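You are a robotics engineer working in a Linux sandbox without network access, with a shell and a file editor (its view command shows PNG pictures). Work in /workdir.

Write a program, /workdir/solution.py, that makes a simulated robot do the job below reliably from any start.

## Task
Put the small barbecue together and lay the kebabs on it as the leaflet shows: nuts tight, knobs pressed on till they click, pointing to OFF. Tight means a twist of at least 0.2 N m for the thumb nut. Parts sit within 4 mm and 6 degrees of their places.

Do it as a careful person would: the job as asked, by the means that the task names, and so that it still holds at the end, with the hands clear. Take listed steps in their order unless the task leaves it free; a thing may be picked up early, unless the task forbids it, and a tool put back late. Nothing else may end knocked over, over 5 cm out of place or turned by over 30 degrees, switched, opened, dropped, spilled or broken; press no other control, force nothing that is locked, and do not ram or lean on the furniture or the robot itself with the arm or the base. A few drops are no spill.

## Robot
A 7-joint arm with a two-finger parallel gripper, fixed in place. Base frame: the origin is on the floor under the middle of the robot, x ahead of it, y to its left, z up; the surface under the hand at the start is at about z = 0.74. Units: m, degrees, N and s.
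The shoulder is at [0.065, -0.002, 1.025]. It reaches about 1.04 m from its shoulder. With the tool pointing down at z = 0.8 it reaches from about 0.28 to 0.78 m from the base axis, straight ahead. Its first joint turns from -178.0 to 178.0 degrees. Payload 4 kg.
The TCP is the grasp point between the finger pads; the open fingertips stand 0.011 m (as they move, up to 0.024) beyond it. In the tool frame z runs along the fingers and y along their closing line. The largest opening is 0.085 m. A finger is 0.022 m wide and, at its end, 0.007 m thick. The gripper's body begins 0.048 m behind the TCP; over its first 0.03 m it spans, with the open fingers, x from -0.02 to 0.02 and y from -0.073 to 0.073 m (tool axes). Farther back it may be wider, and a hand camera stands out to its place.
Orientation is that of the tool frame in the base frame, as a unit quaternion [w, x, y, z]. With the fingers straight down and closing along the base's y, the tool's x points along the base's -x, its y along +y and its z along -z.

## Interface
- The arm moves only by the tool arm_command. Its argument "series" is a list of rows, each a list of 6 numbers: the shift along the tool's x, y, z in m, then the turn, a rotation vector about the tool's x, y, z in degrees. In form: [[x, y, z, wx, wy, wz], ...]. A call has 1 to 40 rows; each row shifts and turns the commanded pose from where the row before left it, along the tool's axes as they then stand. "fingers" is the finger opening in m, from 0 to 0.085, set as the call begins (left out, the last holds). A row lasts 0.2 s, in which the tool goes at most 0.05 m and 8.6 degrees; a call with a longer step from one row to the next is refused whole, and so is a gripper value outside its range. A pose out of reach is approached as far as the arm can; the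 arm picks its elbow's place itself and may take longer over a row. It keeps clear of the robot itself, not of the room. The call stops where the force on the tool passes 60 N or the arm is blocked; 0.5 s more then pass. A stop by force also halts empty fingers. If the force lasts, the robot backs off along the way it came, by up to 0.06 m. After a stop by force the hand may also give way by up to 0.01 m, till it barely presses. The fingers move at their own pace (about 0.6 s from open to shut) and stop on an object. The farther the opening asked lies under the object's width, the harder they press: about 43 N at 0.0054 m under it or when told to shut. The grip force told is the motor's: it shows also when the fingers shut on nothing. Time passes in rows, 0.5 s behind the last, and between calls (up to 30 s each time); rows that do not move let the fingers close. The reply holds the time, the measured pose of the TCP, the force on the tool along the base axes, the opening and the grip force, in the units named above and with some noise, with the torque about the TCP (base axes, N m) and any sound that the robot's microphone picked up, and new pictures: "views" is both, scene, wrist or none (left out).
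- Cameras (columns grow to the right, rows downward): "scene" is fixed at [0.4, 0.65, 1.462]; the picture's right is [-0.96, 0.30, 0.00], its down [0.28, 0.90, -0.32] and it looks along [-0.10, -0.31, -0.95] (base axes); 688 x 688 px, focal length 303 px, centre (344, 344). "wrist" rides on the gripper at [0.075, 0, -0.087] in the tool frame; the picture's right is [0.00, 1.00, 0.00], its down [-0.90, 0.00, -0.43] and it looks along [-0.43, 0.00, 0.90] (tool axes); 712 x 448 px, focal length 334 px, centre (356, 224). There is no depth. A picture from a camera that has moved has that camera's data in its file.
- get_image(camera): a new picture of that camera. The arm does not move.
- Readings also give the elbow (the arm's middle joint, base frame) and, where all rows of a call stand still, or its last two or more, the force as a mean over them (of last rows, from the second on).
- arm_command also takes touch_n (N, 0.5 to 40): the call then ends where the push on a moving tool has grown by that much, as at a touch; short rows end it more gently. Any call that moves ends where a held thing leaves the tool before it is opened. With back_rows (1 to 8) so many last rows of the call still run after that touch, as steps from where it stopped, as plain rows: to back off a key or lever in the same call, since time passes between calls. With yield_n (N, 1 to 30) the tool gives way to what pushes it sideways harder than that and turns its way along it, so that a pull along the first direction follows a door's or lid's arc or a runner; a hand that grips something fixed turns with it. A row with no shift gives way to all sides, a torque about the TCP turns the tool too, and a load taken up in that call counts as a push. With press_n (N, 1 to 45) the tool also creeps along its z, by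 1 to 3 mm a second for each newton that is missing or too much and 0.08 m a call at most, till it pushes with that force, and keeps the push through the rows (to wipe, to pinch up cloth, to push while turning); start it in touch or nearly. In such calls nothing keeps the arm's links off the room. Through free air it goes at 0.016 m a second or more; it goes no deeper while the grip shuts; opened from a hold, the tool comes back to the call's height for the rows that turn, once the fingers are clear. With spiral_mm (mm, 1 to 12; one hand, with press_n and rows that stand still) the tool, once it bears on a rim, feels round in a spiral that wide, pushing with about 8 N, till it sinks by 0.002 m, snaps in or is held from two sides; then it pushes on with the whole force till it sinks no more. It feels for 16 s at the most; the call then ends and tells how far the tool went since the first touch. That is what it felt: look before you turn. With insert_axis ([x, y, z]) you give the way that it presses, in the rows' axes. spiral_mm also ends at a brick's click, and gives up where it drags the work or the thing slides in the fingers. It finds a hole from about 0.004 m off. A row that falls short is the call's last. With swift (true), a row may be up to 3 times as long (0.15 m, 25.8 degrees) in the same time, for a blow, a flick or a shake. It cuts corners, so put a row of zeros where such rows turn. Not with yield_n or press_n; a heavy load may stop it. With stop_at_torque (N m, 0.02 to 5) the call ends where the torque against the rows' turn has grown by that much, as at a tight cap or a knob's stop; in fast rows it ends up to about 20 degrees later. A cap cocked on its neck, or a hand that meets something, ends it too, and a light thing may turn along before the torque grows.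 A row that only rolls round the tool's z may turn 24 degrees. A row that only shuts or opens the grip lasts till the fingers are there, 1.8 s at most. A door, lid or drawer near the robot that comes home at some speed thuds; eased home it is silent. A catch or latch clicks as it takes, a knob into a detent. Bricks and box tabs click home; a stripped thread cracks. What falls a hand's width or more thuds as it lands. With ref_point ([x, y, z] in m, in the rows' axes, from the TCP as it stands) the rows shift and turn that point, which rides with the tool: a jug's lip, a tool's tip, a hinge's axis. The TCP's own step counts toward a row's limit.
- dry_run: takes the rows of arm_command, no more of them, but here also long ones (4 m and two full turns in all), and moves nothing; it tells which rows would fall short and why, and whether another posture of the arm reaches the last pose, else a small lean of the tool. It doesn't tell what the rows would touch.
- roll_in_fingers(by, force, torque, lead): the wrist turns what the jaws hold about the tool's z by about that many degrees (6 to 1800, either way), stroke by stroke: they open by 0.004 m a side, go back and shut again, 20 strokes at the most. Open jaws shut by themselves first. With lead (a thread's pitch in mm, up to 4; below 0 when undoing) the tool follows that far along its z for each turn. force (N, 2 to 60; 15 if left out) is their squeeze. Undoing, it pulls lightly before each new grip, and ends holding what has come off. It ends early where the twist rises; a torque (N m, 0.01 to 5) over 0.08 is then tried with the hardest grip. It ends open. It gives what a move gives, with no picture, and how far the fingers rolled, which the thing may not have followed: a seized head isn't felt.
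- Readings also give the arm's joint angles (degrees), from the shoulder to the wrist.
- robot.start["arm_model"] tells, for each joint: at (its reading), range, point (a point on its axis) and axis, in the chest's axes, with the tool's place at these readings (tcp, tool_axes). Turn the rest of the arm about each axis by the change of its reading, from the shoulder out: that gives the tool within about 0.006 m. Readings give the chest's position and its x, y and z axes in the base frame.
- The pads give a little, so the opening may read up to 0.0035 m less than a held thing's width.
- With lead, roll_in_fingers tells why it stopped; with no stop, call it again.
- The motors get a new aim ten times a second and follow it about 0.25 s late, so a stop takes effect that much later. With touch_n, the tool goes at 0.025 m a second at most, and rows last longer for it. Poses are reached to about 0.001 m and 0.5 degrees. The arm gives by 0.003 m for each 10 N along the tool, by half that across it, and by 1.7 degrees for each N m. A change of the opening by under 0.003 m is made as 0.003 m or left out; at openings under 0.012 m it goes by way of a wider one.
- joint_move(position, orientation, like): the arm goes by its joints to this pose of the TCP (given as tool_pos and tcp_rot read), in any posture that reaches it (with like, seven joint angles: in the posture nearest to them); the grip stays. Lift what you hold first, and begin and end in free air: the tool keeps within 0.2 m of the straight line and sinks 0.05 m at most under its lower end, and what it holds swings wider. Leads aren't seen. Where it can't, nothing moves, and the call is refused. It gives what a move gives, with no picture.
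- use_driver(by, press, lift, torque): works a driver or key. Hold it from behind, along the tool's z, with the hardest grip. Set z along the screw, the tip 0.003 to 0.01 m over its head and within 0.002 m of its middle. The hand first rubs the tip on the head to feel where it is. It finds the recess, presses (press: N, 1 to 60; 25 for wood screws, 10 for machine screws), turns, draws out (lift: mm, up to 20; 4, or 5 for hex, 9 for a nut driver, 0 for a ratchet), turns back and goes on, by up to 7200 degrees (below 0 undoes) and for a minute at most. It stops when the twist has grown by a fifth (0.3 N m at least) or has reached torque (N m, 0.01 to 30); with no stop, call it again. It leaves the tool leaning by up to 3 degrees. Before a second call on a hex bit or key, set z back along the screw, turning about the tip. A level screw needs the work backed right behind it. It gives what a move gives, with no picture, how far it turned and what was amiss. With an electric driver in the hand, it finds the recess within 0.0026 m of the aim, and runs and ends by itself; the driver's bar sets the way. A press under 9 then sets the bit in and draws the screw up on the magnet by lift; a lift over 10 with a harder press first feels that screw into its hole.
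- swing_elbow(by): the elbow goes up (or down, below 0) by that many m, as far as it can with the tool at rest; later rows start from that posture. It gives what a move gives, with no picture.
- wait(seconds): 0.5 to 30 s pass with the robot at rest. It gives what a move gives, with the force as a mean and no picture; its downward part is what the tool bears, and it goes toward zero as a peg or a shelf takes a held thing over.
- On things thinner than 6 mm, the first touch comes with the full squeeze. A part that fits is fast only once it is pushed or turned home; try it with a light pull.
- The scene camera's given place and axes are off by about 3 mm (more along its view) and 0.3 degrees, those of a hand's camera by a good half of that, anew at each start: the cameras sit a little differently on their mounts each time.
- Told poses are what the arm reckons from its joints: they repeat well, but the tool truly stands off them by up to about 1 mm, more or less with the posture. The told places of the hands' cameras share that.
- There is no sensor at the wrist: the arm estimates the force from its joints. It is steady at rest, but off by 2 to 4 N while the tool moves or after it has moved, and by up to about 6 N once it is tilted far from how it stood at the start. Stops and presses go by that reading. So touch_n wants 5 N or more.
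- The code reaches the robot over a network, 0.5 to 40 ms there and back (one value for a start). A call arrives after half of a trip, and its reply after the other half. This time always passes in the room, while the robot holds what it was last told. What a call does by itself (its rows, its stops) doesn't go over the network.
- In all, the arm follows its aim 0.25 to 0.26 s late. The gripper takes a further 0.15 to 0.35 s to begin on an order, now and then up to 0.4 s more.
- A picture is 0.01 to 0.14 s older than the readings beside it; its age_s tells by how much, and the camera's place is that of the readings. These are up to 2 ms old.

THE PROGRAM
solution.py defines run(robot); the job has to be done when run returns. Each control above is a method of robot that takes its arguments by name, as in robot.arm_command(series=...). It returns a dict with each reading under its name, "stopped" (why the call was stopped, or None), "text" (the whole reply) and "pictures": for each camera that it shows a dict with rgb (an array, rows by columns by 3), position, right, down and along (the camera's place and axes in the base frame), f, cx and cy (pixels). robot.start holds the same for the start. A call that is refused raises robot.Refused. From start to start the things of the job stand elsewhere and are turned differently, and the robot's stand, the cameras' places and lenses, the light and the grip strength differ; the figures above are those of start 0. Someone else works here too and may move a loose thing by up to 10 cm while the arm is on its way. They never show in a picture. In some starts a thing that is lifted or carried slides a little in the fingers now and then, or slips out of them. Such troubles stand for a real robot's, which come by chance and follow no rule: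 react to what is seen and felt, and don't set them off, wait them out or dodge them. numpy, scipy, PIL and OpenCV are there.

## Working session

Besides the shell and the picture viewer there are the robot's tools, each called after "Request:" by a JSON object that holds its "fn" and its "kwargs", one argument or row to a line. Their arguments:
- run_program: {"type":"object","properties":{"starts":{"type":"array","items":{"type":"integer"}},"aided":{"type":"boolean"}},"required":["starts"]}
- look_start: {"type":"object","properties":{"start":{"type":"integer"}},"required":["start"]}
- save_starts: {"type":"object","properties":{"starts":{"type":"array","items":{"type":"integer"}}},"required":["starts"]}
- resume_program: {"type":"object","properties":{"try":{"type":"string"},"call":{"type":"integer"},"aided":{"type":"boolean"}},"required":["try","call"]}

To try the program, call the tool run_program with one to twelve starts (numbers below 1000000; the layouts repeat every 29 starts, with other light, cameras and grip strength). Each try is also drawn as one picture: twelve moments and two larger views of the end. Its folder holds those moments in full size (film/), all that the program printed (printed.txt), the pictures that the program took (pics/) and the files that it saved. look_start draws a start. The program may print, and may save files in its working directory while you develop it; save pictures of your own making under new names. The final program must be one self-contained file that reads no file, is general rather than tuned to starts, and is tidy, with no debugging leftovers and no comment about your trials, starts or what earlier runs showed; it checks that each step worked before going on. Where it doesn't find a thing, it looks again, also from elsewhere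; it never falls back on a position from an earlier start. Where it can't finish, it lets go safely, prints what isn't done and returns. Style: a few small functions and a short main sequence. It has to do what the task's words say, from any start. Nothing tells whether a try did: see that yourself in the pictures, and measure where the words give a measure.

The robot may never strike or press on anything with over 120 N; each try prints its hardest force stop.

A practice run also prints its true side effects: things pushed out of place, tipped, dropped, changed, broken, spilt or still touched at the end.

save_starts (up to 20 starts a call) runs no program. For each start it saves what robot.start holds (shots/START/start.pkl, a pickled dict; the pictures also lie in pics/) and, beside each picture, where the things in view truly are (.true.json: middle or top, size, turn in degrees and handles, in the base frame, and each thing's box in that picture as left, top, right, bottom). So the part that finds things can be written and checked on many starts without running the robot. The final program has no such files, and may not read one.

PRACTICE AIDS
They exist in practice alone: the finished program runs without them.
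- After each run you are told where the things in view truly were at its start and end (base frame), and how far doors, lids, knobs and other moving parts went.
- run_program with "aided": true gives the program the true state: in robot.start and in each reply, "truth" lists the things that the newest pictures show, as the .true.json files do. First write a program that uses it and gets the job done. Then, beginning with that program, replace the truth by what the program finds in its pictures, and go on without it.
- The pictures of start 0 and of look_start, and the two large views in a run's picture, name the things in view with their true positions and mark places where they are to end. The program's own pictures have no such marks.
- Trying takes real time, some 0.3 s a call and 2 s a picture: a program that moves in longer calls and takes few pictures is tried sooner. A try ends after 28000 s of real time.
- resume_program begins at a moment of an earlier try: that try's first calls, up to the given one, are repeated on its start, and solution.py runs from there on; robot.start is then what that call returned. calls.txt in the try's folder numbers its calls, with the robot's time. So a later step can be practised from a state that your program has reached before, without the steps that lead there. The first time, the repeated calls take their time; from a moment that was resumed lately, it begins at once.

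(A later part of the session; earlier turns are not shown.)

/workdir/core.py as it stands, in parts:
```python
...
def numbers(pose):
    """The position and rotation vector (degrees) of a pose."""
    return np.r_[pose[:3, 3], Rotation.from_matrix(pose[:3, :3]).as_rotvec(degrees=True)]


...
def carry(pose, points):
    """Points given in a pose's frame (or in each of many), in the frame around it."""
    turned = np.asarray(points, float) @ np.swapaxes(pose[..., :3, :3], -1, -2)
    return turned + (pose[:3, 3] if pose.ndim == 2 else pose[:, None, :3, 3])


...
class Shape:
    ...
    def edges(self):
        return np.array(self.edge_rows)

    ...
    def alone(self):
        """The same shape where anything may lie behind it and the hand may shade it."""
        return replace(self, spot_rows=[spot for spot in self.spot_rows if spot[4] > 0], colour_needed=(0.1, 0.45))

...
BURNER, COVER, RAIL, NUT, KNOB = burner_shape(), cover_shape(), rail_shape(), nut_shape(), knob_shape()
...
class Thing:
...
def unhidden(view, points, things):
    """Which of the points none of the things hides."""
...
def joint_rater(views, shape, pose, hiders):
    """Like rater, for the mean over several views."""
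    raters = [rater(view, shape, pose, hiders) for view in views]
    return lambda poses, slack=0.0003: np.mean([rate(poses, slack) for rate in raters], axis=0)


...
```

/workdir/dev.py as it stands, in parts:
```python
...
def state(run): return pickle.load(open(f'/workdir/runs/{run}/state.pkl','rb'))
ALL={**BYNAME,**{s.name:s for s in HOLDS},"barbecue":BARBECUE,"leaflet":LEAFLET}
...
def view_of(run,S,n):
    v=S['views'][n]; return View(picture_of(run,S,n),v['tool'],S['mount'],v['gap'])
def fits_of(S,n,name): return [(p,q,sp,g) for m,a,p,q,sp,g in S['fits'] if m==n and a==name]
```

```bash
cd /workdir && cat src/e_arm.py src/f_world.py; cat dev.py; ls runs
```

```text
# ---------------------------------------------------------------- the arm

REST = [0.0] * 6
ELBOW_SWING = np.array([1, 0, 1.6, 0, -0.7, 0, 0.6])    # how the joints share a swing of the elbow


class Arm:
    """Moves the tool to poses, works the jaws and takes pictures."""

    def __init__(self, robot):
        self.robot, self.reply, self.clicks = robot, robot.start, 0
        self.aim = self.pose
        self.told_mount = self.mount = inverse(self.pose) @ camera_pose(robot.start["pictures"]["wrist"])

    @property
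    def pose(self):
        pose = frame(*self.reply["tool_pos"])
        pose[:3, :3] = Rotation.from_quat(np.roll(self.reply["tcp_rot"], -1)).as_matrix()
        return pose

    @property
    def gap(self):
        return self.reply["finger_gap"]

    @property
    def polar(self):
        values, last_joint = to_polar(self.aim), self.reply["joint angles"][6]
        values[5] = last_joint + wrap(values[5] - last_joint)
        return values

    def call(self, control, **arguments):
        try:
            self.reply = getattr(self.robot, control)(**arguments)
        except self.robot.Refused as refusal:
            raise Setback(f"the robot refuses: {refusal}") from refusal
        self.clicks += "snap" in self.reply["text"]

    def follow(self, poses, **options):
        """Runs through the poses, a row for each; tells whether the arm got through them."""
        for first in range(0, len(poses), 39):
            stretch = [self.aim, *poses[first:first + 39]]
            rows = [numbers(inverse(a) @ b).tolist() for a, b in zip(stretch, stretch[1:])]
            self.call("arm_command", series=rows + [REST], **options)
            if self.reply["stopped"] or "out of reach" in self.reply["text"]:
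                self.aim = self.pose
                return False
            self.aim = stretch[-1] @ frame(*numbers(inverse(stretch[-1]) @ self.pose) / 2)
        return True

    def place_elbow(self, goal):
        """Puts the elbow on top of the arm, or as far aside as keeps it off the mast at the goal."""
        here, there = (azimuth(wrist_offset(pose) + SHOULDER) for pose in (self.aim, goal))
        aside = min(0, CLEAR_OF_MAST - there)
        if abs(self.reply["joint angles"][0] - here - aside) > (10 if aside else 22):
            like = np.array([here, 30, 0, 80, 0, 70, to_polar(self.aim)[5]]) + aside * ELBOW_SWING
            turn = np.roll(Rotation.from_matrix(self.aim[:3, :3]).as_quat(), 1)
            with suppress(Setback):
                self.call("joint_move", position=self.aim[:3, 3].tolist(), orientation=turn.tolist(),
                          like=like.tolist())

    def move(self, goal, step=0.015, **options):
        """Goes straight to a pose."""
        change = numbers(inverse(self.aim) @ goal)
        count = 1 + int(max(np.linalg.norm(change[:3]) / step, np.linalg.norm(change[3:]) / 4))
        return self.follow([self.aim @ frame(*change * k / count) for k in range(1, count + 1)], **options)

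    def settle(self, goal):
        """Goes to a pose nearby as exactly as the arm can."""
        for _ in range(3):
            self.move(goal)
            if apart(self.pose, goal) < 0.0005 and abs(numbers(inverse(goal) @ self.pose)[3:]).max() < 0.3:
                return

    def rise(self, height, step=0.015):
        return self.move(into_reach(shifted(self.pose, height * UP)), step)

    def jaws(self, opening):
        self.call("arm_command", series=[REST] * 5, fingers=float(min(opening, OPEN)))

    def press(self, force, rows=5, **options):
        """Pushes straight down, then takes the pose reached as the aim."""
        self.call("arm_command", series=[REST] * rows, press_n=force,
                  insert_axis=(-self.pose[2, :3]).tolist(), **options)
        self.aim = self.pose

    def look(self):
        picture = self.robot.get_image(camera="wrist")["pictures"]["wrist"]
        return View(picture, camera_pose(picture) @ inverse(self.told_mount), self.mount, self.gap)

    def overlook(self):
        return View(self.robot.get_image(camera="scene")["pictures"]["scene"])


# ---------------------------------------------------------------- what lies where

CONVINCING, PLAUSIBLE = 0.72, 0.55


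@cache
def table_places(step):
    places = grid(np.arange(-0.6, 1.1, step), np.arange(-1, 1, step), TABLE_Z)
    radius = np.linalg.norm(places[:, :2] - SHOULDER[:2], axis=1)
    return places[(radius > 0.17) & (radius < 1.0) & (abs(azimuth(places.T)) < 150)]


def best_fit(view, shape, guesses, spread):
    """The guess that suits the picture best once it is fitted, if it convinces."""
    fits = [fit(view, shape, guess, spread, [Thing(shape, guess)] * (shape is BARBECUE)) for guess in guesses]
    pose, quality = max(fits, key=lambda result: result[1], default=(None, 0))
    return Thing(shape, pose) if quality > PLAUSIBLE else None


def amid_table(view, places, radius):
    """The places that have bare table somewhere at this distance around them."""
    return places[sum(view.colour_at(places + offset, TABLE) for offset in ring(radius, 0, 12)) > 1.5]


def spot_barbecue(view):
    places = amid_table(view, table_places(0.015), 0.2)
    return best_fit(view, BARBECUE, proposals(view, BARBECUE, places, np.arange(-120, 121, 5), 4), flat(0.008, 3))


def spot_leaflet(view, barbecue):
    places = carry(barbecue, grid(np.arange(0.12, 0.45, 0.008), np.arange(-0.3, 0.3, 0.008), 0))
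    return best_fit(view, LEAFLET, proposals(view, LEAFLET, places, heading(barbecue) + np.arange(-45, 46, 3), 2),
                    flat(0.008, 3))


def calibrate(views, barbecue, mount):
    """The hand camera's true mount and the barbecue's pose, from views of it from several sides."""
    def placed(view, change):
        return inverse(view.tool @ mount @ frame(*change[:6])) @ barbecue @ frame(*change[6:])

    hiders, change = [Thing(BARBECUE, barbecue)], np.zeros(12)
    spread = np.array([0.003, 0.003, 0.003, 0.4, 0.4, 0.4, 0.01, 0.01, 0.0005, 0, 0, 2])
    fits = [(view, *fit(view, BARBECUE, barbecue, (0.005, 0.005, 0.003, 0.2, 0.2, 1), hiders)) for view in views]
    poses = {view: pose for view, pose, quality in fits if quality > PLAUSIBLE}
    if len(poses) < 4:
        raise Setback("the barbecue is not seen from enough sides")
    for reach in (3, 2.5, 2):
        matches = {view: edge_matches(view, BARBECUE, pose, reach, hiders) for view, pose in poses.items()}
        change = solve(lambda c: np.concatenate([misfit(view, placed(view, c), matches[view]) for view in poses]),
                       spread, change, reach / 3)
        poses = {view: view.camera @ placed(view, change) for view in poses}
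    return mount @ frame(*change[:6]), barbecue @ frame(*change[6:])


def uncertainty(shape):
    """How far a thing on the table may be from where it was roughly seen."""
    return flat(0.004, 0 if shape.period == 1 else 15 if shape.part in (NUT, KNOB) else 2.5)


def fallen_fits(views, shape, near, things):
    """The poses, at any height and tilt around a point, in which a shape suits several views best."""
    half, own = shape.corners[-1] * (1, 1, 0.5), int(shape.spots[0, 3])
    places = grid(near[0] + span(0.12, 49), near[1] + span(0.12, 49), TABLE_Z + half[2] + np.arange(0, 0.11, 0.004))
    places = places[sum(view.colour_at(places, own) + view.colour_at(places, GREEN) for view in views) > len(views) / 2]
    if len(places):
        places = places[distances(places, things, 0.01) > 0.5 * half[2]]
    if not len(places):
        return []
    chance, rate = np.random.default_rng(0), joint_rater(views, shape, frame(), ())
    tilt = 0 if shape.part in (NUT, KNOB) else 1
    spread = np.array([0.004, 0.004, 0.004, 8 * tilt, 5 * tilt, 20 - 16 * tilt])
    poses = frames(np.c_[chance.choice(places, 24000), np.zeros((24000, 2)), chance.uniform(0, 360, 24000)])
    for scale, slack, kept in ((np.repeat((0, 2), 3), 0.005, 200), (1, 0.003, 100), (0.6, 0.002, 100)):
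        poses = poses @ frames(chance.normal(size=(len(poses), 6)) * spread * scale)
        scores = np.concatenate([rate(some @ frame(z=-half[2]), slack).sum(axis=0) for some in np.split(poses, 12)])
        poses = np.repeat(poses[np.argsort(-scores)[:kept]], 30, axis=0)
    return [joint_fit(views, shape.alone, pose @ frame(z=-half[2]), spread, things, 400, frame(z=half[2]))
            for pose in poses[:1200:300]]


class World:
    """The barbecue, what is fixed on or by it, and the loose things as last seen."""

    def __init__(self):
        self.barbecue, self.fixed, self.loose, self.surveys = None, [], [], []
        self.missed = []                # things that are no longer where they were last known to be
        self.upset = set()              # the kinds of part of which one may have toppled

    def things(self, but=None):
        return [thing for thing in self.fixed + self.loose if thing is not but]

    def loose_of(self, part):
        return [thing for thing in self.loose if thing.shape.part is part]

    def barbecue_in(self, view, held=()):
        """The barbecue's pose as this picture has it, which takes out the arm's own small errors."""
        return fit(view, BARBECUE, self.barbecue, (0.0007, 0.0007, 0.0003, 0, 0, 0.1), [*self.fixed, *held])[0]

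    def lacks(self, part):
        return sum(thing.shape.part is part for thing in self.things()) < COUNTS[part]

    def update(self, view, wanted=None):
        """Measures the loose things in view again, forgets those gone and looks for those lacking.

        A wanted thing is forgotten unless this very picture shows it.
        """
        for thing in [thing for thing in self.loose if thing.shape.edge_rows]:
            hiders = self.things(but=thing)
            shown = 1 if thing is wanted else share_shown(view, thing, hiders)
            distance = apart(view.camera, thing.pose)
            if shown > 0.4 and (distance < thing.seen_from + 0.08 or thing is wanted):
                spread = uncertainty(thing.shape)
                pose, quality, _ = refit(view, thing.shape, thing.pose, spread / 3, 1.5 * spread, hiders)
                if quality > PLAUSIBLE:
                    thing.pose, thing.seen_from = pose, distance
                elif shown > 0.6:
                    self.forget(thing)
        for part in filter(self.lacks, COUNTS):
            self.discover(view, part)

    def forget(self, thing):
        self.loose.remove(thing)
        self.missed.append(thing)

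    def discover(self, view, part):
        """Adds the parts of this kind that a picture shows on the table."""
        shapes = [part, *TOPPLED.get(part, ())] if part in self.upset else [part]
        sightings = [self.sighting(view, shape, guess) for shape in shapes for guess in self.guesses(view, shape)]
        for quality, thing in sorted(sightings, key=lambda sighting: -sighting[0]):
            if quality > CONVINCING and self.may_lie_there(view, thing):
                self.loose.append(thing)

    def guesses(self, view, shape):
        """Poses on the table at which a picture has the colours of a shape."""
        on_tray, own = shape in (LAMB, CHICKEN), shape.spots[shape.spots[:, 4] > 0][0]
        places = table_places(0.012 if shape is TRAY else 0.005) + 0.004 * on_tray * UP
        places = places[view.look_up(carry(inverse(view.camera), places))[2]]
        if shape is not TRAY:
            places = places[sum(view.colour_at(places + way, int(own[3])) for way in ring(0.009, own[2])) > 1.5]
        if not on_tray:
            places = amid_table(view, places, shape.hull[:, 1].max() + 0.02)
        others = [thing for thing in self.things() if not (on_tray and thing.shape is TRAY)]
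        places = places[unhidden(view, places + 0.0015 * UP, self.fixed if shape is TRAY else others)]
        step = 360 if shape.period == 1 else 30 if shape.part in (NUT, KNOB) else 4
        return proposals(view, shape, places, np.arange(0, max(shape.period, step), step), 6)

    def sighting(self, view, shape, guess):
        """How well a guess suits a picture once it is fitted, and the thing so fitted."""
        step = 360 if shape in (LAMB, CHICKEN) else 45 if shape.part in (NUT, KNOB) else 180
        pose, quality = max((fit(view, shape, guess @ frame(rz=turn), uncertainty(shape), self.things())
                             for turn in range(0, shape.period, step)), key=lambda result: result[1])
        thing = Thing(shape, pose, apart(view.camera, pose), shape.part in self.upset)
        return quality + shape.favour * (quality > 0.65), thing

    def others(self, thing):
        return [other for other in self.things() if (other.shape is TRAY) == (thing.shape is TRAY)]

    def overlap(self, thing):
        """The share of a thing's core that is inside others."""
        core = carry(thing.pose, 0.5 * thing.shape.hull + 0.004 * UP)
        return (distances(core, self.others(thing), 0.001) == 0).mean()

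    def may_lie_there(self, view, thing):
        """Whether a thing just seen is mostly in view, on the table and not in another."""
        hull = thing.shape.hull
        around = carry(thing.pose, hull[hull[:, 2] == 0] * (1 + 0.015 / abs(hull).max(axis=0)))
        return (share_shown(view, thing, self.others(thing)) > 0.62 and not self.overlap(thing)
                and (thing.shape in (LAMB, CHICKEN) or view.colour_at(around, TABLE).mean() > 0.3))

    def rummage(self, views, part, near):
        """Adds a part that has fallen onto other things near a point, if the views agree on one."""
        found = [(quality + shape.favour / 2, Thing(shape, pose, 0.0)) for shape in (part, *TOPPLED.get(part, ()))
                 for pose, quality in fallen_fits(views, shape, near, self.things())]
        quality, thing = max((sighting for sighting in found if self.overlap(sighting[1]) < 0.25),
                             key=lambda sighting: sighting[0], default=(0, None))
        if quality > CONVINCING:
            self.loose.append(thing)

    def on_table(self, points):
        """Whether the table was seen bare at each of the points, or on both sides of it."""
        def bare(offset):
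            return np.any([view.colour_at(points + offset, TABLE) > 0.5 for view in self.surveys], axis=0)

        return np.any([bare(way) & bare(-way) for way in (ANY_SIDE, *ring(0.03, 0)[:4], *ring(0.06, 0)[:4])], axis=0)

    def free_spots(self, shape, room):
        """Poses, in no order, in which a shape would lie on the table with this much room around it."""
        cells = grid(span(1.2, 241), span(1.2, 241), TABLE_Z)
        margin = np.ones(2 * [3 + 2 * int(80 * room)])
        table = cv2.erode(np.uint8(self.on_table(cells)).reshape(241, 241), margin) > 0
        free = table & (distances(cells, self.things(), room) >= room).reshape(241, 241)
        places = cells[free.ravel() & (np.hypot(*(cells - SHOULDER).T[:2]) < 0.75)]
        outline = grid(*(span(half, 2 + int(half / 0.015)) for half in shape.corners[-1, :2]), 0)
        chance = np.random.default_rng(len(self.missed))
        for _ in range(12 if len(places) else 0):
            poses = frames(np.c_[chance.choice(places, 2000), np.zeros((2000, 2)), chance.uniform(0, 360, 2000)])
            index = np.round(100 * carry(poses, outline) + 120).astype(int)
            yield from poses[free[index[..., 0], index[..., 1]].all(axis=1)]


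import glob,time,types,sys
from tl import load,sheet,crop,pickle,json
def build(upto='y'): return ''.join(open(f).read() for f in sorted(glob.glob('/workdir/src/*.py')) if f.split('/')[-1][0]<=upto)
open('/workdir/core.py','w').write(build())
from core import *
MOUNT0=frame(.07547,.00025,-.08815)@frame(ry=-25.5)@frame(rz=90)
def draw(view,items,k=1,spots=False):
    im=cv2.resize(view.rgb.astype(np.uint8),None,fx=k,fy=k,interpolation=cv2.INTER_CUBIC)
    for sh,pose,*lab in items:
        pl=inverse(view.camera)@pose; p,a,f=edges_seen(pl,sh.edges)
        for u in view.pixels(p[f&view.look_up(p)[2]]): cv2.circle(im,tuple((((u+.5)*k-.5)*16).astype(int)),12,(255,0,255),-1,shift=4)
        if lab: cv2.putText(im,str(lab[0]),tuple((view.pixels(pl[:3,3]).clip(-999,9999)*k).astype(int)+5),0,.4,(255,255,0))
    return im
BYNAME={s.name:s for s in COUNTS}
def true_thing(t):
    s=BYNAME[t['name']]; yaw=t['yaw']+(0 if s is RAIL else 90)
    return Thing(s,frame(*t['centre'][:2],t['foot_top_z'][0],rz=yaw))
def pic(run,n,kind='wrist'):
    f=glob.glob(f'/workdir/runs/{run}/pics/{n:03d}_{kind}.png')[0]
    p=json.load(open(f[:-3]+'json')); p['rgb']=cv2.imread(f)[...,::-1].copy(); return p
def wrist_ids(run): return sorted(int(f.split('/')[-1].split('_')[0]) for f in glob.glob(f'/workdir/runs/{run}/pics/*_wrist.png'))
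def state(run): return pickle.load(open(f'/workdir/runs/{run}/state.pkl','rb'))
ALL={**BYNAME,**{s.name:s for s in HOLDS},"barbecue":BARBECUE,"leaflet":LEAFLET}
def picture_of(run,S,n):
    ids=wrist_ids(run)[1:]; ns=sorted(m for m,v in S['views'].items() if v['tool'] is not None)
    return pic(run,ids[ns.index(n)])
def view_of(run,S,n):
    v=S['views'][n]; return View(picture_of(run,S,n),v['tool'],S['mount'],v['gap'])
def fits_of(S,n,name): return [(p,q,sp,g) for m,a,p,q,sp,g in S['fits'] if m==n and a==name]
003_start0
004_start0
005_start0
006_start0
007_start0
008_start0
009_start0
009_start3
009_start5
009_start9
010_start0
010_start11
010_start12
010_start14
010_start15
010_start16
010_start18
010_start24
010_start25
010_start26
010_start27
010_start9
011_start0
011_start15
012_start0
013_start1
013_start10
014_start29
014_start34
014_start38
014_start40
014_start41
014_start43
014_start44
014_start45
014_start53
014_start54
014_start55
014_start56
015_start60
015_start62
015_start64
015_start65
015_start66
015_start71
015_start75
015_start77
015_start78
015_start79
015_start80
015_start84
016_start78
017_start84
018_start100
018_start109
018_start91
019_start116
019_start117
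019_start118
019_start119
019_start120
019_start121
020_start113
020_start122
020_start123
020_start124
020_start125
020_start126
020_start127
020_start128
020_start130
020_start131
020_start132
020_start133
```

```bash
cd /workdir && grep -n -B6 "not seen in the jaws" runs/020_start133/log.txt | cut -c1-220 | head -30; grep -n -B4 "not seen in the jaws" runs/020_start128/log.txt | cut -c1-220 | head -20; grep -n "LEAFLET" -A12 src/b_shapes.py | head -60
```

```text
180-  192.1   #120 arm_ 7 {'touch_n': 10} p[0.388, 0.5442, 0.7713] F[1.0, 0.6, -0.1] g0.0605/0.0 j[61.0, 73.1, 0.4, 30.9, 4.1, 89.7, -17.6]
181-  194.0   #121 arm_ 5 {'fingers': 0.0} p[0.3881, 0.5442, 0.7715] F[1.1, 0.7, 0.2] g0.0504/41.1 j[61.0, 73.1, 0.4, 30.8, 4.1, 89.7, -17.6]
182-  195.7   #122 arm_ 6 {} p[0.3885, 0.5442, 0.7918] F[1.1, 0.9, -4.6] g0.0504/41.0 j[61.0, 71.8, 0.4, 30.1, 4.1, 91.7, -17.5]
183-  195.7 inspect
184-  195.7      fit 123 flame cover [0.1, -0.9, 0.0, -0.2, -0.1, -0.1] 0.0
185-  195.7      fit 123 flame cover [0.6, -0.9, 0.8, -0.7, -0.1, -0.2] 0.0
186:  195.7 SETBACK in inspect it is not seen in the jaws
187:  195.7 SETBACK in pick it is not seen in the jaws
150-  166.9   #102 arm_ 6 {} p[0.8349, -0.1673, 0.7875] F[1.2, -1.4, -1.9] g0.0499/41.4 j[-2.8, 73.3, 27.0, 30.5, -18.5, 62.9, -25.3]
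151-  166.9 inspect
152-  166.9      fit 103 flame cover [-0.0, 0.2, -0.0, -0.5, 0.1, -0.0] 0.26
153-  166.9      fit 103 flame cover [-0.0, 0.2, -0.0, -0.6, 0.1, -0.0] 0.26
154:  166.9 SETBACK in inspect it is not seen in the jaws
155:  166.9 SETBACK in pick it is not seen in the jaws
271:BARBECUE, LEAFLET, TRAY = barbecue_shape(), leaflet_shape(), tray_shape()
272-BURNER, COVER, RAIL, NUT, KNOB = burner_shape(), cover_shape(), rail_shape(), nut_shape(), knob_shape()
273-LAMB, CHICKEN = kebab_shape("lamb kebab", RED), kebab_shape("chicken kebab", ORANGE)
274-COUNTS = {TRAY: 1, LAMB: 2, CHICKEN: 2, COVER: 2, RAIL: 2, BURNER: 2, KNOB: 2, NUT: 4}
275-
276-
277-def toppled(then, name, turn, outline, period=360):
278-    """The shape of a part that is turned so; the outline is points of the part that span it."""
279-    points = carry(turn, outline)
280-    low, high = points.min(axis=0), points.max(axis=0)
281-    half, middle = (high - low) / 2, (high + low) / 2
282-    shape = Shape(f"{then.part.name} {name}", period, rest=shifted(turn, half * UP - middle), then=then)
283-    shape.box(span(half[0]), span(half[1]), (0, 2 * half[2]))
```

```bash
cd /workdir && sed -n 1,272p src/b_shapes.py
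```

```text
# ---------------------------------------------------------------- what the things look like

COLOURS = TABLE, STEEL, DARK, BRASS, RED, ORANGE, GREEN, GLARE = range(8)


@dataclass(eq=False)
class Shape:
    """A thing's edges and coloured spots (to see it) and its boxes (to keep clear of it)."""
    name: str
    period: float = 360                 # the turn about z after which it looks the same
    edge_rows: list = field(default_factory=list)
    spot_rows: list = field(default_factory=list)
    boxes: list = field(default_factory=list)
    colour_needed: tuple = (0.5, 0.78)  # the colour scores that count as none and as full
    rest: np.ndarray = field(default_factory=frame)     # of a toppled part: its own frame in the shape's
    then: "Shape" = None                # of a toppled part: what a quarter turn makes of it
    favour: float = 0.0                 # how much worse than another shape it may suit and yet be believed

    @property
    def part(self):
        return self.then.part if self.then else self

    def line(self, a, b, count=4, facing=UP, radius=0.0):
        """A straight edge that shows from the side it faces; a rounded one stands out by its radius."""
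        a, b = np.array(a, float), np.array(b, float)
        along = (b - a) / np.linalg.norm(b - a)
        for share in (np.arange(count) + 0.5) / count:
            self.edge_rows.append([*(a + share * (b - a)), *along, *facing, radius])

    def rod(self, a, b, count, radius):
        for side in SIDES:
            self.line(a, b, count, ANY_SIDE, side * radius)

    def block(self, xs, half, zs, rounding, counts):
        """The outline of a block with rounded edges, seen from above; counts go along x and y."""
        low, high = np.array([xs[0], -half, zs[0]]) + rounding, np.array([xs[1], half, zs[1]]) - rounding
        corners = np.array([low, (high[0], low[1], 0), high, (low[0], high[1], 0)]) * (1, 1, 0)
        for a, b, count in zip(corners, np.roll(corners, -1, axis=0), 2 * counts):
            outward = np.cross(b - a, UP) / np.linalg.norm(b - a)
            self.line(a + low[2] * UP, b + low[2] * UP, count, outward, -rounding)
            self.line(a + high[2] * UP, b + high[2] * UP, count, -outward, -rounding)

    def outline(self, xs, ys, z, counts=(4, 4)):
        for x, y in zip(xs, ys):
            self.line((xs[0], y, z), (xs[1], y, z), counts[0])
            self.line((x, ys[0], z), (x, ys[1], z), counts[1])

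    def circle(self, x, y, z, radius, count=12, side=0):
        """A level circle; with side 1 or -1 only the half toward or away from the eye shows."""
        for angle in np.arange(count) * 2 * np.pi / count:
            out = np.array([np.cos(angle), np.sin(angle), 0])
            self.edge_rows.append([*((x, y, z) + radius * out), -out[1], out[0], 0,
                                   *(side * out if side else UP), 0])

    def trace(self, points, count, facing=ANY_SIDE):
        """Edges from each of the part's own points to the next, as the part lies in this shape."""
        points = carry(self.rest, points)
            self.line(a, b, count, self.rest[:3, :3] @ facing)

    def paint(self, points, colour, weight):
        """Spots that have a colour or, with a negative weight, must not have it."""
        self.spot_rows += [[*point, colour, weight / len(points)] for point in points]

    def box(self, xs, ys, zs):
        self.boxes.append(np.sort([xs, ys, zs], axis=1).T)

    @cached_property
    def edges(self):
        return np.array(self.edge_rows)

    @cached_property
    def spots(self):
        return np.array(self.spot_rows)

    @cached_property
    def alone(self):
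        """The same shape where anything may lie behind it and the hand may shade it."""
        return replace(self, spot_rows=[spot for spot in self.spot_rows if spot[4] > 0], colour_needed=(0.1, 0.45))

    @cached_property
    def corners(self):
        return grid(*np.c_[self.hull.min(axis=0), self.hull.max(axis=0)])

    @cached_property
    def hull(self):
        """Points over the surface of the boxes."""
        return np.vstack([box_points(box) for box in self.boxes])


def box_points(box):
    step = np.clip(np.median(box[1] - box[0]) / 3, 0.007, 0.025)
    points = grid(*(np.linspace(a, b, 2 + int((b - a) / step)) for a, b in box.T))
    return points[(np.isclose(points, box[0]) | np.isclose(points, box[1])).any(axis=1)]


def ring(radius, z, count=8):
    angles = np.arange(count) * 2 * np.pi / count
    return np.c_[radius * np.cos(angles), radius * np.sin(angles), np.full(count, z)]


def span(half, count=None):
    return np.linspace(-half, half, count or 2)


RIM, STUD_TOP, STEM_TOP = 0.085, 0.103, 0.054
RAILS = {"back": 0.093, "front": -0.093}
STUDS = {"left": 0.138, "right": -0.138}
BAYS = {"left": 0.062, "right": -0.062}
STEM_X = -0.138


def barbecue_shape():
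    shape = Shape("barbecue")
    shape.outline(span(0.1047), span(0.16), RIM, (14, 22))
    shape.outline(span(0.0816), span(0.1487), RIM, (12, 20))
    shape.outline((-0.1748, -0.1047), span(0.1198), 0.0398, (6, 16))
    for x, y in product(RAILS.values(), STUDS.values()):
        shape.rod((x, y, RIM + 0.005), (x, y, STUD_TOP - 0.002), 2, 0.003)
    for y in BAYS.values():
        shape.rod((STEM_X, y, 0.042), (STEM_X, y, STEM_TOP - 0.002), 2, 0.003)
        for end, side in product(SIDES, SIDES):
            ends = (end * 0.063, end * 0.0816)
            shape.outline(ends, (y + side * 0.0289, y + side * 0.0331), 0.0604, (2, 1))
            shape.outline(ends, (y + side * 0.0133, y + side * 0.0259), 0.0505, (2, 1))
    shape.paint(np.vstack([grid(span(0.093), span(0.12, 7), RIM),
                           grid(span(0.07, 4), span(0.154), RIM)]), DARK, 2)
    shape.paint(grid((-0.165, -0.15), span(0.105, 6), 0.04), STEEL, 1)
    shape.paint(grid((-0.165, -0.15), span(0.105, 6), 0.04), DARK, -0.5)
    shape.paint(np.vstack([grid(0.125, span(0.15, 5), RIM), grid(span(0.1, 4), span(0.18), RIM),
                           grid(-0.19, span(0.11, 4), 0.04)]), DARK, -1)
    shape.paint(np.vstack([grid(-0.19, span(0.11, 4), 0.04), grid(-0.16, span(0.14), 0.04)]), TABLE, 1)
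    for side in SIDES:
        shape.box((side * 0.0815, side * 0.105), span(0.16), (0, RIM))
        shape.box(span(0.105), (side * 0.149, side * 0.16), (0, RIM))
        for y in BAYS.values():
            shape.box((side * 0.063, side * 0.082), (y - 0.033, y + 0.033), (0, 0.026))
            for wing in SIDES:
                shape.box((side * 0.063, side * 0.082), (y + wing * 0.011, y + wing * 0.033), (0, 0.05))
                shape.box((side * 0.063, side * 0.082), (y + wing * 0.026, y + wing * 0.033), (0, 0.0605))
    shape.box(span(0.105), span(0.16), (0, 0.014))
    shape.box((-0.175, -0.105), span(0.12), (0, 0.04))
    shape.box(span(0.09), span(0.178), (0, 0.004))
    shape.box((0.105, 0.131), span(0.007), (0.02, 0.045))
    for x, y in product(RAILS.values(), STUDS.values()):
        shape.box(x + span(0.003), y + span(0.003), (RIM + 0.001, STUD_TOP))
    for y in BAYS.values():
        shape.box(STEM_X + span(0.003), y + span(0.003), (0.041, STEM_TOP))
    return shape


def leaflet_shape():
    """The frame lies in the middle of the front's lower edge; the front leans back."""
    shape, top = Shape("leaflet"), np.array([0.14, 0, 0.265])
    shape.line((0, -0.21, 0), (0, 0.21, 0), 20)
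    for y in span(0.21):
        shape.line((0, y, 0), (0, y, 0) + top / 2, 8)
    front = np.vstack([grid(0, span(0.2, 7), 0) + share * top for share in (0.04, 0.2, 0.36)])
    shape.paint(front, STEEL, 1)
    shape.paint(np.vstack([grid(-0.012, span(0.2, 7), 0), grid(-0.005, span(0.225), 0)]), TABLE, 1)
    for share in np.arange(0, 1, 0.1):
        shape.box((share * top[0], 0.195), span(0.212), (0, (share + 0.1) * top[2]))
    return shape


def burner_shape():
    shape = Shape("burner tube", 180)
    for end in SIDES:
        shape.outline((end * 0.0646, end * 0.0788), span(0.0093), 0.02, (3, 5))
    shape.rod((-0.06, 0, 0.0105), (0.06, 0, 0.0105), 12, 0.0086)
    shape.paint(grid(span(0.073, 9), span(0.004), 0.017), BRASS, 2)
    shape.paint(np.vstack([grid(span(0.06, 5), span(0.016), 0.01), grid(span(0.09), 0, 0.01)]), BRASS, -1)
    shape.box(span(0.0795), span(0.01), (0, 0.02))
    return shape


def cover_shape():
    shape, eave, ridge = Shape("flame cover", 180), 0.0141, 0.0273
    shape.line((-0.0795, 0, ridge), (0.0795, 0, ridge), 10)
    for side in SIDES:
        shape.line((-0.0795, side * 0.025, eave), (0.0795, side * 0.025, eave), 14)
        for x in span(0.0795):
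            shape.line((x, side * 0.025, eave), (x, 0, ridge), 5)
    shape.paint(grid(span(0.072, 7), span(0.017), 0.018), STEEL, 2)
    shape.paint(np.vstack([grid(span(0.07, 5), span(0.033), eave),
                           grid(span(0.089), span(0.012), 0.02)]), STEEL, -1.5)
    shape.box(span(0.08), span(0.025), (0, 0.02))
    shape.box(span(0.08), span(0.012), (0.02, ridge))
    return shape


def rail_shape():
    shape = Shape("skewer rail", 180)
    shape.outline(span(0.152), span(0.011), 0.004, (22, 4))
    for side in SIDES:
        shape.circle(side * 0.138, 0, 0.004, 0.0038, 8)
        for x in (0.014, 0.036, 0.064, 0.086, 0.098):
            shape.line((side * x, -0.002, 0.03), (side * x, 0.002, 0.03), 1)
        for x in (0.02, 0.03, 0.07, 0.08):
            shape.line((side * x, -0.002, 0.019), (side * x, 0.002, 0.019), 1)
        for x in (-0.05, 0, 0.05):
            shape.line((x - 0.014, side * 0.002, 0.03), (x + 0.014, side * 0.002, 0.03), 3)
    ends = grid((-0.147, -0.125, -0.11, 0.11, 0.125, 0.147), span(0.005), 0.004)
    shape.paint(np.vstack([ends, grid(span(0.08, 5), span(0.006), 0.004)]), STEEL, 2)
    shape.paint(np.vstack([grid(span(0.14, 7), span(0.019), 0.004),
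                           grid(span(0.162), span(0.004), 0.004)]), STEEL, -1.5)
    shape.box(span(0.152), span(0.011), (0, 0.004))
    shape.box(span(0.098), span(0.002), (0.004, 0.03))
    return shape


def nut_shape():
    shape = Shape("thumb nut", 1)
    shape.circle(0, 0, 0.016, 0.003, 16)
    shape.circle(0, 0, 0.0155, 0.0127, 24, side=-1)
    shape.circle(0, 0, 0.016, 0.012, 24, side=1)
    shape.paint(ring(0.008, 0.016), BRASS, 2)
    shape.paint(ring(0.021, 0.012, 12), BRASS, -1)
    shape.box(span(0.012), span(0.012), (0, 0.016))
    return shape


def knob_shape():
    """The white mark points along -x."""
    shape = Shape("gas knob")
    shape.circle(0, 0, 0.0202, 0.015, 24, side=-1)
    shape.circle(0, 0, 0.0005, 0.0158, 24, side=1)
    shape.circle(0, 0, 0.021, 0.0143, 12, side=1)
    shape.outline((-0.0135, -0.002), span(0.0017), 0.0213, (6, 2))
    shape.paint(np.delete(ring(0.01, 0.021), 4, axis=0), RED, 2)
    shape.paint(grid((-0.011, -0.008, -0.005), 0, 0.021), RED, -0.5)
    shape.paint(ring(0.026, 0.01, 12), RED, -1)
    shape.box(span(0.015), span(0.015), (0, 0.021))
    return shape


def kebab_shape(name, meat):
    """The handle lies toward -x."""
    shape, cubes = Shape(name), np.arange(4) * 0.034 - 0.017
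    shape.block((-0.146, -0.0769), 0.0088, (0.0034, 0.0207), 0.0034, (8, 5))
    shape.outline((-0.07, -0.036), span(0.0037), 0.013, (6, 0))
    shape.outline((0.11, 0.142), span(0.0037), 0.013, (4, 0))
    for x in cubes:
        shape.block(x + span(0.0133), 0.0128, (0, 0.024), 0.006, (3, 3))
    shape.paint(grid(np.r_[cubes - 0.005, cubes + 0.005], span(0.005), 0.024), meat, 2)
    shape.paint(grid(cubes + 0.017, span(0.005), 0.023), GREEN, 0.5)
    shape.paint(grid((-0.137, -0.12, -0.1, -0.084), span(0.003), 0.02), ORANGE, 1)
    shape.paint(grid((-0.062, -0.045, 0.12), 0, 0.013), meat, -0.5)
    shape.box((-0.146, -0.076), span(0.009), (0.003, 0.021))
    shape.box((-0.076, 0.146), span(0.004), (0.011, 0.013))
    shape.box((-0.03, 0.104), span(0.013), (0, 0.024))
    return shape


def tray_shape():
    shape = Shape("tray", 180)
    for side in SIDES:
        shape.line((-0.145, side * 0.1125, 0.012), (0.145, side * 0.1125, 0.012), 12)
        shape.line((side * 0.16, -0.1, 0.012), (side * 0.16, 0.1, 0.012), 10)
        shape.box(span(0.16), (side * 0.108, side * 0.1125), (0, 0.012))
        shape.box((side * 0.155, side * 0.16), span(0.1125), (0, 0.012))
    shape.box(span(0.16), span(0.1125), (0, 0.003))
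    border = np.vstack([grid(span(0.14, 6), span(0.102), 0.004), grid(span(0.151), span(0.052, 3), 0.004)])
    shape.paint(border, TABLE, -1)
    shape.paint(np.vstack([border, grid(span(0.12, 4), span(0.052, 3), 0.004)]), STEEL, 1)
    shape.paint(np.vstack([grid(span(0.14, 6), span(0.125), 0.01), grid(span(0.172), span(0.09, 4), 0.01)]),
                TABLE, 1.5)
    return shape


BARBECUE, LEAFLET, TRAY = barbecue_shape(), leaflet_shape(), tray_shape()
BURNER, COVER, RAIL, NUT, KNOB = burner_shape(), cover_shape(), rail_shape(), nut_shape(), knob_shape()
```

```bash
cd /workdir && cat > t23.py <<'E'
from dev import *
for run,n in (('020_start133',123),('020_start128',103)):
    S=state(run); v=view_of(run,S,n)
    p,q,sp,g=fits_of(S,n,'flame cover')[0]
    pose=v.camera@p
    print(run,numbers(v.camera).round(3),numbers(pose).round(3))
    for name,po in S['fixed']:
        th=Thing(ALL[name],po)
        print(' ',name,numbers(po).round(3),unhidden(v,carry(pose,COVER.edges[:,:3]),[th]).mean())
    print(joint_rater([v],COVER.alone,pose,[])(pose[None])[:,0], COVER.alone.colour_needed)
E
python3 t23.py
```

```text
020_start133 [  0.446   0.616   0.863 129.88  -57.929  -8.947] [ 0.357  0.509  0.761 -0.103 -0.595 44.448]
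  barbecue [ 0.46   0.302  0.74   0.     0.    43.233] 1.0
  leaflet [ 0.527  0.555  0.74   0.     0.    43.458] 0.29310344827586204
  burner tube [ 0.417  0.347  0.766  0.     0.    43.233] 1.0
  burner tube [ 0.502  0.256  0.766  0.     0.    43.233] 1.0
  flame cover [ 0.417  0.347  0.79   0.     0.    43.233] 1.0
  flame cover [ 0.502  0.256  0.79   0.     0.    43.233] 1.0
  skewer rail [  0.527   0.365   0.825   0.      0.    -46.767] 1.0
  skewer rail [  0.392   0.238   0.825   0.      0.    -46.767] 1.0
[0.85714286 0.92668076] (0.1, 0.45)
020_start128 [   0.869   -0.195    0.892   75.785 -159.452  -10.565] [  0.852  -0.182   0.762  -0.274  -0.341 140.85 ]
  barbecue [  0.551  -0.256   0.739   0.      0.    -38.326] 1.0
  leaflet [  0.693  -0.478   0.74    0.      0.    -37.522] 1.0
  burner tube [  0.59   -0.208   0.765   0.      0.    141.674] 1.0
  burner tube [  0.513  -0.305   0.765   0.      0.    141.674] 1.0
  flame cover [  0.59   -0.208   0.79    0.      0.    141.674] 1.0
  flame cover [  0.513  -0.305   0.79    0.      0.    141.674] 1.0
  skewer rail [   0.624   -0.314    0.824   -0.      -0.    -128.326] 1.0
  skewer rail [   0.479   -0.199    0.824   -0.      -0.    -128.326] 1.0
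[0.90196078 0.25819889] (0.1, 0.45)
```

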